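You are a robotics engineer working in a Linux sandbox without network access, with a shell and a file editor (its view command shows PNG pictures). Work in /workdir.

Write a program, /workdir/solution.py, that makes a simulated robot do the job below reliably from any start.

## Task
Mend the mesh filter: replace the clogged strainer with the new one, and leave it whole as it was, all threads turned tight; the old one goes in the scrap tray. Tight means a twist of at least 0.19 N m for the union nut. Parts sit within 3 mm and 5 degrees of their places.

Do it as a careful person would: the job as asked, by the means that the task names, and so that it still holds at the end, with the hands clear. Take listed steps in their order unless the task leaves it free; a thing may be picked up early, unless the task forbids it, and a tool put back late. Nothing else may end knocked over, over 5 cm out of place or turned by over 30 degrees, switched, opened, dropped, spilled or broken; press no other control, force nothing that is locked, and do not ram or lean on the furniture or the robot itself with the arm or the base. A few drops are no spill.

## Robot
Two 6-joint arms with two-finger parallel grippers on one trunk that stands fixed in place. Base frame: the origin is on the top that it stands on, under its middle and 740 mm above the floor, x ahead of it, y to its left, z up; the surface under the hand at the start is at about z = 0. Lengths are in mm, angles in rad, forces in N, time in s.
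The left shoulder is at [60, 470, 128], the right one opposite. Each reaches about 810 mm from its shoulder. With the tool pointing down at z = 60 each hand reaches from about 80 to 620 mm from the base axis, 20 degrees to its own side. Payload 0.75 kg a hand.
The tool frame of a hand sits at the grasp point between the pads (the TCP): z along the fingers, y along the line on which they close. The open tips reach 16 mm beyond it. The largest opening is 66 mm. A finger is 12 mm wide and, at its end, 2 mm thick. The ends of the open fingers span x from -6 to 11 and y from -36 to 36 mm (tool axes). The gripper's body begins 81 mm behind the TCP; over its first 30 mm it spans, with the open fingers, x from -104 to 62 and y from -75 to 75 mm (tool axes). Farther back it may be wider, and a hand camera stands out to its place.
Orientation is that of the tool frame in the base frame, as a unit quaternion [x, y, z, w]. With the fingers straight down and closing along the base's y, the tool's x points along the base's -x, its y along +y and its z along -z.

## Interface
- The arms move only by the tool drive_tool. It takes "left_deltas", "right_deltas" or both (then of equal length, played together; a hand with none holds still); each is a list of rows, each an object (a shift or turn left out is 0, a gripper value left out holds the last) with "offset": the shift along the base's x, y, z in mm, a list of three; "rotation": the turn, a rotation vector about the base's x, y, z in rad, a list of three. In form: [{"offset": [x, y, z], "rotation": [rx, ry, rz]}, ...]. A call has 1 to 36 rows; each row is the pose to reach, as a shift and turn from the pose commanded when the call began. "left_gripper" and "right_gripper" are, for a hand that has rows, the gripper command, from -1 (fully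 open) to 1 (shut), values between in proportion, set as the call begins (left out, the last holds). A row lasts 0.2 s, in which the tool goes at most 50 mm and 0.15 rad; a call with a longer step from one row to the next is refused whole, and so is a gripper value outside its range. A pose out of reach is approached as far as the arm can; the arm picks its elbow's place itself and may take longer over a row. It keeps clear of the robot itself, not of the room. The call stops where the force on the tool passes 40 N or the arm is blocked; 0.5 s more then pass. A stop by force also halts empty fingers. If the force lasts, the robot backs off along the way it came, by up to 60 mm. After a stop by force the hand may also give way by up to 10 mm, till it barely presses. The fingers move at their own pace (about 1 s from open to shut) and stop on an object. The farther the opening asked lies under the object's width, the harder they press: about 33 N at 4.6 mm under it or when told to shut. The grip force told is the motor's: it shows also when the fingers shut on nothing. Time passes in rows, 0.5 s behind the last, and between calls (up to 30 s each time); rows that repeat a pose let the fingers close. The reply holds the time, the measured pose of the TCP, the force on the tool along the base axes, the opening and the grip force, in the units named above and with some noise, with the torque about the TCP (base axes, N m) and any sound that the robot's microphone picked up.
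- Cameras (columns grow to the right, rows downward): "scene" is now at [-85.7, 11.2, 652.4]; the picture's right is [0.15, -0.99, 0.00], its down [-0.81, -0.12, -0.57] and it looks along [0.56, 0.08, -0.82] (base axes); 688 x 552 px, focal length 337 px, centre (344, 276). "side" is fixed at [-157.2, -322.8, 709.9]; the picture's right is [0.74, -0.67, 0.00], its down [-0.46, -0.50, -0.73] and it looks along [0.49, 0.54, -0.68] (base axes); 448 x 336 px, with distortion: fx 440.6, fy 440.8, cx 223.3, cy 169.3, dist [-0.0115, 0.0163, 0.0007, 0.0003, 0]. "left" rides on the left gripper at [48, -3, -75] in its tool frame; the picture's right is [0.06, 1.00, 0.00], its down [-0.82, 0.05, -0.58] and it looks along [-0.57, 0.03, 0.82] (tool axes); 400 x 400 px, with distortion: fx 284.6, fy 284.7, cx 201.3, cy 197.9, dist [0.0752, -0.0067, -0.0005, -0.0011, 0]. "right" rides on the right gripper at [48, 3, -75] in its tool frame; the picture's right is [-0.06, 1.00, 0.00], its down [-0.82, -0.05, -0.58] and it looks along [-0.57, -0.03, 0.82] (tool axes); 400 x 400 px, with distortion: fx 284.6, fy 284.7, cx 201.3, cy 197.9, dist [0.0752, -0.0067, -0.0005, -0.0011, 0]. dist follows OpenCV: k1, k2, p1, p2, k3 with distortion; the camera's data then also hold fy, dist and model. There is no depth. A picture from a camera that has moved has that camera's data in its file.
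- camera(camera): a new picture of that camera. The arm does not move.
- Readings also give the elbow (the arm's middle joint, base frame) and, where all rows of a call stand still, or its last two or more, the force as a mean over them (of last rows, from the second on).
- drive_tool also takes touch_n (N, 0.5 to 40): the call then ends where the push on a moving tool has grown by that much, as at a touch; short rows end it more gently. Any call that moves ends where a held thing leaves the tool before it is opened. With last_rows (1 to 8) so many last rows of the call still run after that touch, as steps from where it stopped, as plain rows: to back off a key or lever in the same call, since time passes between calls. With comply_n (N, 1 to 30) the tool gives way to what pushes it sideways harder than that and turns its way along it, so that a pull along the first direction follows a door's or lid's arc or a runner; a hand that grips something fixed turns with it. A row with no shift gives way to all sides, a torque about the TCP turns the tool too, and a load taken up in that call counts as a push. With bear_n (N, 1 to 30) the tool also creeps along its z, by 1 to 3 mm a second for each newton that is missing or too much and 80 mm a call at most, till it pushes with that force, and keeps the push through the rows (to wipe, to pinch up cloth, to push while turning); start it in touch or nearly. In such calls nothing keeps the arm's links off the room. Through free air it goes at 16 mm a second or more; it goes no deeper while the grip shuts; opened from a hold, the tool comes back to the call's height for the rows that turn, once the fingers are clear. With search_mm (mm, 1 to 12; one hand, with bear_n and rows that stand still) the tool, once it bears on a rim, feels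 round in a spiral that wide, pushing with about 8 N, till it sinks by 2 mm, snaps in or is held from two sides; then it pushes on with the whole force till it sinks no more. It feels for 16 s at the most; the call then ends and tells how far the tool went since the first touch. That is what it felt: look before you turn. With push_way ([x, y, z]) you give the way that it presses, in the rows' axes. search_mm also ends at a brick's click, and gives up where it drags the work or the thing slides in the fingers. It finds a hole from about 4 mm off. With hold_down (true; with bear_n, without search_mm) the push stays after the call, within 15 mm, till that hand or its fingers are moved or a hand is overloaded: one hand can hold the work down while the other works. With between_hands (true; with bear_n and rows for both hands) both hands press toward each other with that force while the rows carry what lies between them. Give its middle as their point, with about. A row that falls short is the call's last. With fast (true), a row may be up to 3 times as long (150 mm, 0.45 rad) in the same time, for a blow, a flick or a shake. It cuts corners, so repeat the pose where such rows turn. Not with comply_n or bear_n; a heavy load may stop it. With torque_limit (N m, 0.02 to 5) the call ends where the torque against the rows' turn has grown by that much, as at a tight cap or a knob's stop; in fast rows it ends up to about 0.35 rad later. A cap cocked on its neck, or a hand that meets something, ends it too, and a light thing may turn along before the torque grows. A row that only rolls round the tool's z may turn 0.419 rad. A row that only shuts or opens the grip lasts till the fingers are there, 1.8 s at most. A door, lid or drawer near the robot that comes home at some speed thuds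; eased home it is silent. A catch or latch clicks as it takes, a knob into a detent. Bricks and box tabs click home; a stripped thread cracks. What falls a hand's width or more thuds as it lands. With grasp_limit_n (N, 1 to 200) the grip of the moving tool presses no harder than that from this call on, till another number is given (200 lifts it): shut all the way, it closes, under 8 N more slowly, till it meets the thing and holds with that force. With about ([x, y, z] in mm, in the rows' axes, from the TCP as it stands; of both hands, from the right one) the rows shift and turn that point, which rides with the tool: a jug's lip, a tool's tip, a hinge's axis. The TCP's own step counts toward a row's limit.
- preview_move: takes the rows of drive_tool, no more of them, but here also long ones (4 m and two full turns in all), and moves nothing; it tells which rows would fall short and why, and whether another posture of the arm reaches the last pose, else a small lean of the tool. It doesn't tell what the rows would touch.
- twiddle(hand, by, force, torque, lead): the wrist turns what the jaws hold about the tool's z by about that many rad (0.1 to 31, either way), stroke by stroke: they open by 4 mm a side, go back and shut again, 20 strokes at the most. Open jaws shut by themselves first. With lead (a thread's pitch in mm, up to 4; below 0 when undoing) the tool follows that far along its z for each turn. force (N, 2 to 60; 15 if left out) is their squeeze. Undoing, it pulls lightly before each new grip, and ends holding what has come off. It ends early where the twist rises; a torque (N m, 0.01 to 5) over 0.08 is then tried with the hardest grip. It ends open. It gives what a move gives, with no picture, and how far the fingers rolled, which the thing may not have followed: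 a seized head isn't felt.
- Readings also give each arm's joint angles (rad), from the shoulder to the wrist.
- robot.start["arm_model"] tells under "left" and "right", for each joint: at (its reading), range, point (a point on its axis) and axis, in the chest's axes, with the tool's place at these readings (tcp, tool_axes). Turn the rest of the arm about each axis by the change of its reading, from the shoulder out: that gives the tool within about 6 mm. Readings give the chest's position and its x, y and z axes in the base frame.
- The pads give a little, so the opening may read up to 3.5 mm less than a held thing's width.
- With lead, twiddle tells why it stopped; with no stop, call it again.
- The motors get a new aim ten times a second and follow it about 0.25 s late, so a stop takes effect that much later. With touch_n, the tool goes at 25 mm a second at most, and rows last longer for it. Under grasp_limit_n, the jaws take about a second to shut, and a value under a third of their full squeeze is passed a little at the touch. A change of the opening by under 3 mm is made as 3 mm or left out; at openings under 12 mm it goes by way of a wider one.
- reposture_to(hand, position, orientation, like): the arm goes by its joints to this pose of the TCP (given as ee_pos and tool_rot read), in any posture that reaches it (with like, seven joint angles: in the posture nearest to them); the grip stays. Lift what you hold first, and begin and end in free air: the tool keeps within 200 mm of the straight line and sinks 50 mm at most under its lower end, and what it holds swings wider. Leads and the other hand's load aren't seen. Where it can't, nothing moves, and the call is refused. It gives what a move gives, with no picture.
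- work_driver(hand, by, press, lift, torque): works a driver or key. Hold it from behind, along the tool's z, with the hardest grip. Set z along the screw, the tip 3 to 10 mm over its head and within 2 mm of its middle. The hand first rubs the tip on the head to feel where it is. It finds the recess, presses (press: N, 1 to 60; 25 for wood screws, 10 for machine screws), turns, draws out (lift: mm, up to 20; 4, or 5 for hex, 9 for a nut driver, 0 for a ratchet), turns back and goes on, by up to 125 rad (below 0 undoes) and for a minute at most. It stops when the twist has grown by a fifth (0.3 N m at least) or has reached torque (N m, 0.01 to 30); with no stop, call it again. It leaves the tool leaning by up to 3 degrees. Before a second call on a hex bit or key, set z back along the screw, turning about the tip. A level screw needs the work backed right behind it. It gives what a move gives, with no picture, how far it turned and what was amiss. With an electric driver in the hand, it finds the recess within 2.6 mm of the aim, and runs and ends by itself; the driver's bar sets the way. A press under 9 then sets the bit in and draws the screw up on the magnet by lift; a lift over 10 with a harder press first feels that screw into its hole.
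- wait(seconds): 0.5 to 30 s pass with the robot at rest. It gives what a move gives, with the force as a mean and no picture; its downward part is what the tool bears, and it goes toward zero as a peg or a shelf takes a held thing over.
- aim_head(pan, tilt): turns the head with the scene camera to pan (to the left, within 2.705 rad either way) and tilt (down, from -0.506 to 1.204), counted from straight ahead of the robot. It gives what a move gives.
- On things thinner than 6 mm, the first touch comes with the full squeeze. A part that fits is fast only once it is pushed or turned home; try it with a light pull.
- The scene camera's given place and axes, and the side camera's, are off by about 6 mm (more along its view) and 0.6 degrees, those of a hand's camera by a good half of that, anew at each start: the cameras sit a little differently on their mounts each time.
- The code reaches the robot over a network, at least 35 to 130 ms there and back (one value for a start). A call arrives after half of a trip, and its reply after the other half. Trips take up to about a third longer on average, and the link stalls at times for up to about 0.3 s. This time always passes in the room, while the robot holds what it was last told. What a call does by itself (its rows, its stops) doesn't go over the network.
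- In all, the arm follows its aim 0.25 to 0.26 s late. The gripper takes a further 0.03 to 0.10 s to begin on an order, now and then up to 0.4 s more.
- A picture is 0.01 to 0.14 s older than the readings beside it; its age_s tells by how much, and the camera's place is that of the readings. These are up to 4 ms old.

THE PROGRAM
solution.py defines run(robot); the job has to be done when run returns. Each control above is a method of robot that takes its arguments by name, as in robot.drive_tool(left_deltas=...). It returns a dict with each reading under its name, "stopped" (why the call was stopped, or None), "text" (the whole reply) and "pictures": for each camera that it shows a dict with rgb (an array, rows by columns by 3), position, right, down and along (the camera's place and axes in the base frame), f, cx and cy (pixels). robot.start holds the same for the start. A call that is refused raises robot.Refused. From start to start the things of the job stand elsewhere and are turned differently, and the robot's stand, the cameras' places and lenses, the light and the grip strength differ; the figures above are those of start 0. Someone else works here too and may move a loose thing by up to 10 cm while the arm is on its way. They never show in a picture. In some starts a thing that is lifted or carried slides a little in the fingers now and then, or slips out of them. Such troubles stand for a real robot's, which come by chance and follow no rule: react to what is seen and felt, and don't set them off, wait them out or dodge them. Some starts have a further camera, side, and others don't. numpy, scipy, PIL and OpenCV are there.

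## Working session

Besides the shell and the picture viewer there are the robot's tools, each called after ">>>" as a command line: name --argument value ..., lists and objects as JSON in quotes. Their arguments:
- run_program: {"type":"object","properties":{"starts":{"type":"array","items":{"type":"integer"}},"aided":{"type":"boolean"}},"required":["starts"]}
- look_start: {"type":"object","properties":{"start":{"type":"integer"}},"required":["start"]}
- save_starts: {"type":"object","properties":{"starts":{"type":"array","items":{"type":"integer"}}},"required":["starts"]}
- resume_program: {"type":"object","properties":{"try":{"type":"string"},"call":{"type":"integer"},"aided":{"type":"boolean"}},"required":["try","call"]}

Start 0 reads:
time: 0.0
left_ee_pos: [302.8, 182.5, 306.3]
left_tool_rot: [0.003, 1.0, 0.005, -0.004]
left_force: [0.2, 0.5, 0.2]
left_wrist_torque: [0.01, -0.01, -0.01]
left_width: 66.0
left_finger_force: 0.0
left_joint angles: [0.869, 0.106, 0.0, 1.173, -0.002, 1.874, 0.864]
left_elbow: [119.0, 400.1, 419.9]
right_ee_pos: [269.0, -104.6, 304.9]
right_tool_rot: [-0.003, 1.0, -0.005, -0.004]
right_force: [-0.8, -0.2, 0.2]
right_wrist_torque: [0.0, -0.02, 0.0]
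right_width: 66.0
right_finger_force: 0.0
right_joint angles: [1.051, 0.291, 0.0, 0.916, 0.003, 1.946, 1.045]
right_elbow: [131.0, -346.0, 398.0]
chest position: [0.2, -0.0, 128.0]
chest axes: [[1.0, -0.0002, 0.0], [0.0002, 1.0, 0.0], [0.0, 0.0, 1.0]]
head pan, tilt: [0.15, 0.965]
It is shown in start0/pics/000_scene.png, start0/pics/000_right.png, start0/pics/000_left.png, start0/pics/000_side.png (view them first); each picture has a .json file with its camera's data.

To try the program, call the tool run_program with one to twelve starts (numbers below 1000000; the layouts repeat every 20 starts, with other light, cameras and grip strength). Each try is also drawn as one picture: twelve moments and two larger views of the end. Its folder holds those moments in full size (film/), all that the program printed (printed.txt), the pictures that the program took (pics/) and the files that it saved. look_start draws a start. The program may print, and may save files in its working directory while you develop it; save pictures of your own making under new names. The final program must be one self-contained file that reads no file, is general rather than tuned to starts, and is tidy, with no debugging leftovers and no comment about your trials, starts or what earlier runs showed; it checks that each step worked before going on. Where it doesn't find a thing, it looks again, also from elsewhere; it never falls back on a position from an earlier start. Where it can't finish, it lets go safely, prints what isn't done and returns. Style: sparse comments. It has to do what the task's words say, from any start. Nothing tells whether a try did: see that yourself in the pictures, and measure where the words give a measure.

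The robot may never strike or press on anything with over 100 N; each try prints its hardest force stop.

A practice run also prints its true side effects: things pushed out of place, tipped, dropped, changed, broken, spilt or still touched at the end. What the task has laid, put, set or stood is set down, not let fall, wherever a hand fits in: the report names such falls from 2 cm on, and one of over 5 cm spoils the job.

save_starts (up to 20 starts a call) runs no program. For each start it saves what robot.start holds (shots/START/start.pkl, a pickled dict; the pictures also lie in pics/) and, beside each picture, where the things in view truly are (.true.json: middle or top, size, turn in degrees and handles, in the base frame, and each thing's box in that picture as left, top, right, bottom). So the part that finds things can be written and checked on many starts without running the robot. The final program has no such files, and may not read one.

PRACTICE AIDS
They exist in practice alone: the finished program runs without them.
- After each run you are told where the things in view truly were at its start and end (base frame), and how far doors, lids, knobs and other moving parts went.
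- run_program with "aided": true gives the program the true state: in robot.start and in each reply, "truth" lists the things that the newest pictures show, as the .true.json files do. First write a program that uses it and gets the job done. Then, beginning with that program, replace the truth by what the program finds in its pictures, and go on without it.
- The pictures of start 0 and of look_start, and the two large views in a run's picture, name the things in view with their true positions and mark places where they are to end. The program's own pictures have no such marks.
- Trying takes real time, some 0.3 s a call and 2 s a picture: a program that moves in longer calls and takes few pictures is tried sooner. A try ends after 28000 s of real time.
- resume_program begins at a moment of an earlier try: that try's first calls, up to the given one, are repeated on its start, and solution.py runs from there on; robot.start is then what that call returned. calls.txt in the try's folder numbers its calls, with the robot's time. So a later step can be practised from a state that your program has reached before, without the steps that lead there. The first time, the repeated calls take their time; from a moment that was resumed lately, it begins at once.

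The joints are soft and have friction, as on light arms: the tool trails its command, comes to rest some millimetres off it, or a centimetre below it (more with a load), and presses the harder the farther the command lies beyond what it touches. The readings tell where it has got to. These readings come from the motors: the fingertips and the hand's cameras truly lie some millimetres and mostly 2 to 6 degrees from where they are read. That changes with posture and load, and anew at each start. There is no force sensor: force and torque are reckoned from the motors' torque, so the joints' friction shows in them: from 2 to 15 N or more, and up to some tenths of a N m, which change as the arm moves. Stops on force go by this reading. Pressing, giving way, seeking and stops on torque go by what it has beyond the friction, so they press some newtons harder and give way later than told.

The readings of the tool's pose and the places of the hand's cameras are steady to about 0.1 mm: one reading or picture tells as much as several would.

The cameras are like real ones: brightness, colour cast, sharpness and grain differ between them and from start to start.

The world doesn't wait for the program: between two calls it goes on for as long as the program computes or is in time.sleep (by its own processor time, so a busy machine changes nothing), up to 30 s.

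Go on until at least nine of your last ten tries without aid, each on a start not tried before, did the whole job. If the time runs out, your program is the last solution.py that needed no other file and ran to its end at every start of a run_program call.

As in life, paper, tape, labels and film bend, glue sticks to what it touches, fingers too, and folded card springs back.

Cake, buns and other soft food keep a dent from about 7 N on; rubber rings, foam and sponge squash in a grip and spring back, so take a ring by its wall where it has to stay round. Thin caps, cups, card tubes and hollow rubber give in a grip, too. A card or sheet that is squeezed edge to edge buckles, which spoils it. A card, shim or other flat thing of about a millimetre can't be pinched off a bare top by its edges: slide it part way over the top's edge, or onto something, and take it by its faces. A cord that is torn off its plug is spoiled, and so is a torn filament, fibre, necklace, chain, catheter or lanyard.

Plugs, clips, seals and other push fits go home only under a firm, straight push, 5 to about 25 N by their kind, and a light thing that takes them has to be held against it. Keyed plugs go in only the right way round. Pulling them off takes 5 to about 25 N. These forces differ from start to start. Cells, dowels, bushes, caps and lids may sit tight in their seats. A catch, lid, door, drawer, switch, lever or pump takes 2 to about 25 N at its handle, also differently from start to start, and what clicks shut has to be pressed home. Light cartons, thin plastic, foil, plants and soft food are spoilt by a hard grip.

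```bash
cd /workdir; ls -laR . | head -50; for f in start0/pics/*.json; do echo $f; cat $f; echo; done; nproc; free -g; python3 -V
```

```text
.:
total 16
drwxr-xr-x  4 agent agent 4096 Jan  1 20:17 .
drwxr-xr-x 22 root  root  4096 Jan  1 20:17 ..
drwxr-xr-x  2 agent agent 4096 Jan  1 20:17 pics
drwxr-xr-x  3 agent agent 4096 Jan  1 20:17 start0

./pics:
total 8
drwxr-xr-x 2 agent agent 4096 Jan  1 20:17 .
drwxr-xr-x 4 agent agent 4096 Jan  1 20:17 ..

./start0:
total 12
drwxr-xr-x 3 agent agent 4096 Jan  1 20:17 .
drwxr-xr-x 4 agent agent 4096 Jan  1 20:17 ..
drwxr-xr-x 2 agent agent 4096 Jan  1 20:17 pics

./start0/pics:
total 1216
drwxr-xr-x 2 agent agent   4096 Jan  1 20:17 .
drwxr-xr-x 3 agent agent   4096 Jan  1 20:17 ..
-rw-r--r-- 1 agent agent    274 Jan  1  1970 000_left.json
-rw-r--r-- 1 agent agent 222001 Jan  1  1970 000_left.png
-rw-r--r-- 1 agent agent    274 Jan  1  1970 000_right.json
-rw-r--r-- 1 agent agent 227904 Jan  1  1970 000_right.png
-rw-r--r-- 1 agent agent    194 Jan  1  1970 000_scene.json
-rw-r--r-- 1 agent agent 494155 Jan  1  1970 000_scene.png
-rw-r--r-- 1 agent agent    274 Jan  1  1970 000_side.json
-rw-r--r-- 1 agent agent 268718 Jan  1  1970 000_side.png
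start0/pics/000_left.json
{"position": [255.5, 179.7, 380.7], "right": [-0.0536, 0.9985, 0.0108], "down": [0.8201, 0.0379, 0.571], "along": [0.5697, 0.0395, -0.8209], "f": 284.6, "cx": 201.3, "cy": 197.9, "fy": 284.7, "dist": [0.0752, -0.0067, -0.0005, -0.0011, 0], "model": "radial", "age_s": 0.125}
start0/pics/000_right.json
{"position": [222.6, -99.6, 381.4], "right": [0.0553, 0.9985, -0.01], "down": [0.8209, -0.0397, 0.5697], "along": [0.5684, -0.0398, -0.8217], "f": 284.6, "cx": 201.3, "cy": 197.9, "fy": 284.7, "dist": [0.0752, -0.0067, -0.0005, -0.0011, 0], "model": "radial", "age_s": 0.12}
start0/pics/000_scene.json
{"position": [-85.7, 11.2, 652.4], "right": [0.1491, -0.9888, 0.0], "down": [-0.8131, -0.1226, -0.5691], "along": [0.5627, 0.0849, -0.8223], "f": 337.0, "cx": 344.0, "cy": 276.0, "age_s": 0.141}
start0/pics/000_side.json
{"position": [-157.2, -322.8, 709.9], "right": [0.7405, -0.6721, 0.0], "down": [-0.4577, -0.5043, -0.7323], "along": [0.4922, 0.5422, -0.681], "f": 440.6, "cx": 223.3, "cy": 169.3, "fy": 440.8, "dist": [-0.0115, 0.0163, 0.0007, 0.0003, 0], "model": "radial", "age_s": 0.142}
2
               total        used        free      shared  buff/cache   available
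Mem:               3           0           3           0           0           3
Swap:              0           0           0
Python 3.13.15
```

View /workdir/start0/pics/000_scene.png

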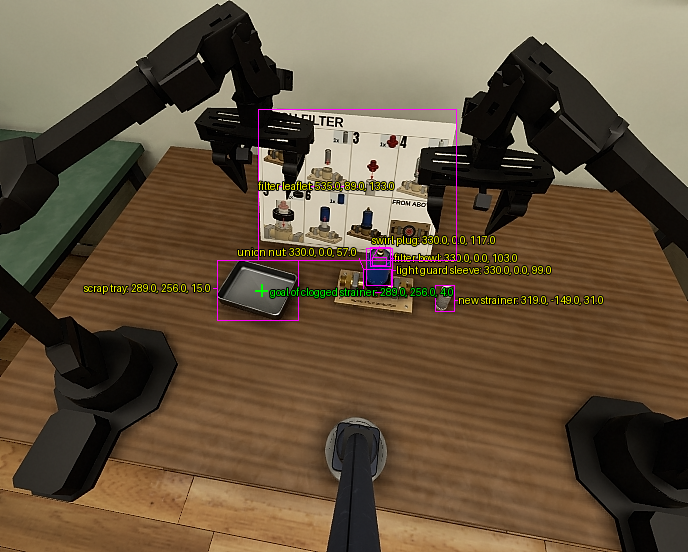

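View /workdir/start0/pics/000_right.png

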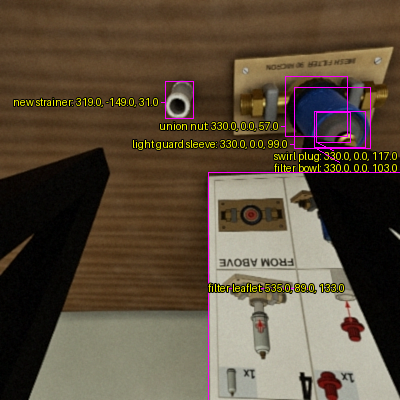

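View /workdir/start0/pics/000_left.png

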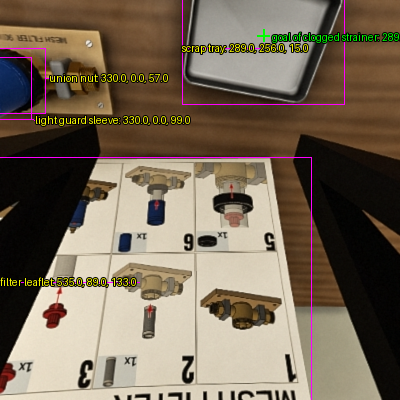

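View /workdir/start0/pics/000_side.png

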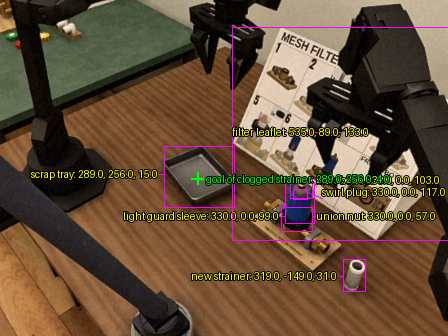

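>>> save_starts --starts '[0,1,2,3,4,5,6,7,8,9,10,11,12,13,14,15,16,17,18,19]'

```text
shots/0: start.pkl, pics/000_scene.true.json, pics/000_right.true.json, pics/000_left.true.json, pics/000_side.true.json
shots/1: start.pkl, pics/000_scene.true.json, pics/000_right.true.json, pics/000_left.true.json, pics/000_side.true.json
shots/2: start.pkl, pics/000_scene.true.json, pics/000_right.true.json, pics/000_left.true.json, pics/000_side.true.json
shots/3: start.pkl, pics/000_scene.true.json, pics/000_right.true.json, pics/000_left.true.json, pics/000_side.true.json
shots/4: start.pkl, pics/000_scene.true.json, pics/000_right.true.json, pics/000_left.true.json, pics/000_side.true.json
shots/5: start.pkl, pics/000_scene.true.json, pics/000_right.true.json, pics/000_left.true.json, pics/000_side.true.json
shots/6: start.pkl, pics/000_scene.true.json, pics/000_right.true.json, pics/000_left.true.json, pics/000_side.true.json
shots/7: start.pkl, pics/000_scene.true.json, pics/000_right.true.json, pics/000_left.true.json, pics/000_side.true.json
shots/8: start.pkl, pics/000_scene.true.json, pics/000_right.true.json, pics/000_left.true.json, pics/000_side.true.json
shots/9: start.pkl, pics/000_scene.true.json, pics/000_right.true.json, pics/000_left.true.json, pics/000_side.true.json
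shots/10: start.pkl, pics/000_scene.true.json, pics/000_right.true.json, pics/000_left.true.json, pics/000_side.true.json
shots/11: start.pkl, pics/000_scene.true.json, pics/000_right.true.json, pics/000_left.true.json, pics/000_side.true.json
shots/12: start.pkl, pics/000_scene.true.json, pics/000_right.true.json, pics/000_left.true.json, pics/000_side.true.json
shots/13: start.pkl, pics/000_scene.true.json, pics/000_right.true.json, pics/000_left.true.json, pics/000_side.true.json
shots/14: start.pkl, pics/000_scene.true.json, pics/000_right.true.json, pics/000_left.true.json, pics/000_side.true.json
shots/15: start.pkl, pics/000_scene.true.json, pics/000_right.true.json, pics/000_left.true.json, pics/000_side.true.json
shots/16: start.pkl, pics/000_scene.true.json, pics/000_right.true.json, pics/000_left.true.json, pics/000_side.true.json
shots/17: start.pkl, pics/000_scene.true.json, pics/000_right.true.json, pics/000_left.true.json, pics/000_side.true.json
shots/18: start.pkl, pics/000_scene.true.json, pics/000_right.true.json, pics/000_left.true.json, pics/000_side.true.json
shots/19: start.pkl, pics/000_scene.true.json, pics/000_right.true.json, pics/000_left.true.json, pics/000_side.true.json
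```

```bash
cd /workdir; ls shots/0 shots/0/pics; cat shots/0/pics/000_scene.true.json; echo; python3 -c "
import pickle
d=pickle.load(open('shots/0/start.pkl','rb'))
for k,v in d.items():
    if k=='pictures':
        for c,p in v.items(): print(c,{a:(b if a!='rgb' else b.shape) for a,b in p.items()})
    else: print(k,repr(v))
"
```

```text
shots/0:
pics
start.pkl

shots/0/pics:
000_left.json
000_left.png
000_left.true.json
000_right.json
000_right.png
000_right.true.json
000_scene.json
000_scene.png
000_scene.true.json
000_side.json
000_side.png
000_side.true.json
{"time_s": 0.0, "things": [{"name": "new strainer", "centre": [319.0, -149.0, 31.0], "size": [26.0, 26.0, 62.0], "yaw": -41.0, "tilt": 0, "foot_top_z": [0.0, 62.0], "box": [435, 285, 454, 311]}, {"name": "swirl plug", "centre": [330.0, 0.0, 117.0], "size": [28.0, 28.0, 25.0], "yaw": -90.0, "tilt": 0, "foot_top_z": [104.0, 129.0], "box": [372, 257, 386, 265]}, {"name": "filter bowl", "centre": [330.0, 0.0, 103.0], "size": [45.0, 45.0, 106.0], "yaw": -90.0, "tilt": 0, "foot_top_z": [50.0, 156.0], "box": [370, 247, 390, 266]}, {"name": "light guard sleeve", "centre": [330.0, 0.0, 99.0], "size": [46.0, 46.0, 66.0], "yaw": -90.0, "tilt": 0, "foot_top_z": [66.0, 132.0], "box": [366, 248, 392, 285]}, {"name": "union nut", "centre": [330.0, 0.0, 57.0], "size": [58.0, 58.0, 18.0], "yaw": -90.0, "tilt": 0, "foot_top_z": [48.0, 66.0], "box": [363, 269, 391, 292]}, {"name": "sieve scrap", "top": [289.0, 256.0, 4.0], "size": [144.0, 104.0], "yaw": -100.0}, {"name": "scrap tray", "centre": [289.0, 256.0, 15.0], "size": [150.0, 110.0, 30.0], "yaw": -100.0, "tilt": 0, "foot_top_z": [0.0, 30.0], "box": [217, 260, 298, 320]}, {"name": "filter leaflet", "centre": [535.0, 89.0, 133.0], "size": [420.0, 193.0, 265.0], "yaw": -89.0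, "tilt": 0, "foot_top_z": [0.0, 265.0], "box": [258, 109, 456, 260]}]}
stopped None
text 'time: 0.0\nleft_ee_pos: [302.8, 182.5, 306.3]\nleft_tool_rot: [0.003, 1.0, 0.005, -0.004]\nleft_force: [0.2, 0.5, 0.2]\nleft_wrist_torque: [0.01, -0.01, -0.01]\nleft_width: 66.0\nleft_finger_force: 0.0\nleft_joint angles: [0.869, 0.106, 0.0, 1.173, -0.002, 1.874, 0.864]\nleft_elbow: [119.0, 400.1, 419.9]\nright_ee_pos: [269.0, -104.6, 304.9]\nright_tool_rot: [-0.003, 1.0, -0.005, -0.004]\nright_force: [-0.8, -0.2, 0.2]\nright_wrist_torque: [0.0, -0.02, 0.0]\nright_width: 66.0\nright_finger_force: 0.0\nright_joint angles: [1.051, 0.291, 0.0, 0.916, 0.003, 1.946, 1.045]\nright_elbow: [131.0, -346.0, 398.0]\nchest position: [0.2, -0.0, 128.0]\nchest axes: [[1.0, -0.0002, 0.0], [0.0002, 1.0, 0.0], [0.0, 0.0, 1.0]]\nhead pan, tilt: [0.15, 0.965]'
time 0.0
left_ee_pos [302.8, 182.5, 306.3]
left_tool_rot [0.003, 1.0, 0.005, -0.004]
left_force [0.2, 0.5, 0.2]
left_wrist_torque [0.01, -0.01, -0.01]
left_width 66.0
left_finger_force 0.0
left_joint angles [0.869, 0.106, 0.0, 1.173, -0.002, 1.874, 0.864]
left_elbow [119.0, 400.1, 419.9]
right_ee_pos [269.0, -104.6, 304.9]
right_tool_rot [-0.003, 1.0, -0.005, -0.004]
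right_force [-0.8, -0.2, 0.2]
right_wrist_torque [0.0, -0.02, 0.0]
right_width 66.0
right_finger_force 0.0
right_joint angles [1.051, 0.291, 0.0, 0.916, 0.003, 1.946, 1.045]
right_elbow [131.0, -346.0, 398.0]
chest position [0.2, -0.0, 128.0]
chest axes [[1.0, -0.0002, 0.0], [0.0002, 1.0, 0.0], [0.0, 0.0, 1.0]]
head pan, tilt [0.15, 0.965]
scene {'position': array([-85.7,  11.2, 652.4]), 'right': array([ 0.1491, -0.9888,  0.    ]), 'down': array([-0.8131, -0.1226, -0.5691]), 'along': array([ 0.5627,  0.0849, -0.8223]), 'f': 337.0, 'cx': 344.0, 'cy': 276.0, 'age_s': 0.141, 'rgb': (552, 688, 3)}
right {'position': array([222.6, -99.6, 381.4]), 'right': array([ 0.0553,  0.9985, -0.01  ]), 'down': array([ 0.8209, -0.0397,  0.5697]), 'along': array([ 0.5684, -0.0398, -0.8217]), 'f': 284.6, 'cx': 201.3, 'cy': 197.9, 'fy': 284.7, 'dist': array([ 0.0752, -0.0067, -0.0005, -0.0011,  0.    ]), 'model': 'radial', 'age_s': 0.12, 'rgb': (400, 400, 3)}
left {'position': array([255.5, 179.7, 380.7]), 'right': array([-0.0536,  0.9985,  0.0108]), 'down': array([0.8201, 0.0379, 0.571 ]), 'along': array([ 0.5697,  0.0395, -0.8209]), 'f': 284.6, 'cx': 201.3, 'cy': 197.9, 'fy': 284.7, 'dist': array([ 0.0752, -0.0067, -0.0005, -0.0011,  0.    ]), 'model': 'radial', 'age_s': 0.125, 'rgb': (400, 400, 3)}
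side {'position': array([-157.2, -322.8,  709.9]), 'right': array([ 0.7405, -0.6721,  0.    ]), 'down': array([-0.4577, -0.5043, -0.7323]), 'along': array([ 0.4922,  0.5422, -0.681 ]), 'f': 440.6, 'cx': 223.3, 'cy': 169.3, 'fy': 440.8, 'dist': array([-0.0115,  0.0163,  0.0007,  0.0003,  0.    ]), 'model': 'radial', 'age_s': 0.142, 'rgb': (336, 448, 3)}
arm_model {'left': {'at': [0.86987, 0.10716, 0.00017, 1.17269, -0.00087, 1.87396, 0.86429], 'range': [[-3.05433, 3.05433], [-1.81514, 1.22173], [0.0, 0.0], [0.03491, 3.10669], [-3.05433, 3.05433], [-1.8326, 2.19911], [-3.05433, 3.05433]], 'point': [[60.0, 470.0, -48.0], [60.0, 470.0, 0.0], [60.0, 470.0, 0.0], [118.9, 400.2, 291.9], [242.4, 253.8, 349.3], [304.2, 180.6, 378.0], [303.5, 181.6, 273.3]], 'axis': [[0.0, 0.0, -1.0], [0.7643, 0.6449, 0.0], [0.0, 0.0, 0.0], [0.7643, 0.6449, 0.0], [-0.6178, 0.7321, -0.2869], [0.7641, 0.6451, 0.0009], [0.0072, -0.0099, 0.9999]], 'slides': [False, False, False, False, False, False, False], 'tcp': [302.9, 182.6, 178.3], 'tool_axes': [[-1.0, 0.0045, 0.0064], [0.0046, 0.9999, 0.0098], [-0.0064, 0.0099, -0.9999]]}, 'right': {'at': [1.05034, 0.2913, 0.0, 0.91682, 0.00279, 1.94674, 1.04493], 'range': [[-3.05433, 3.05433], [-1.81514, 1.22173], [0.0, 0.0], [0.03491, 3.10669], [-3.05433, 3.05433], [-1.8326, 2.19911], [-3.05433, 3.05433]], 'point': [[60.0, -470.0, -48.0], [60.0, -470.0, 0.0], [60.0, -470.0, 0.0], [131.2, -345.8, 270.3], [224.2, -183.6, 341.3], [270.7, -102.5, 376.8], [269.8, -103.5, 272.0]], 'axis': [[0.0, 0.0, 1.0], [-0.8676, 0.4973, 0.0], [0.0, 0.0, 0.0], [-0.8676, 0.4973, 0.0], [0.465, 0.8111, 0.3549], [-0.868, 0.4965, 0.0025], [-0.0088, -0.0102, -0.9999]], 'slides': [False, False, False, False, False, False, False], 'tcp': [269.0, -104.5, 177.0], 'tool_axes': [[-1.0, -0.0055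, 0.008], [-0.0056, 0.9999, -0.0102], [-0.008, -0.0102, -0.9999]]}}
```

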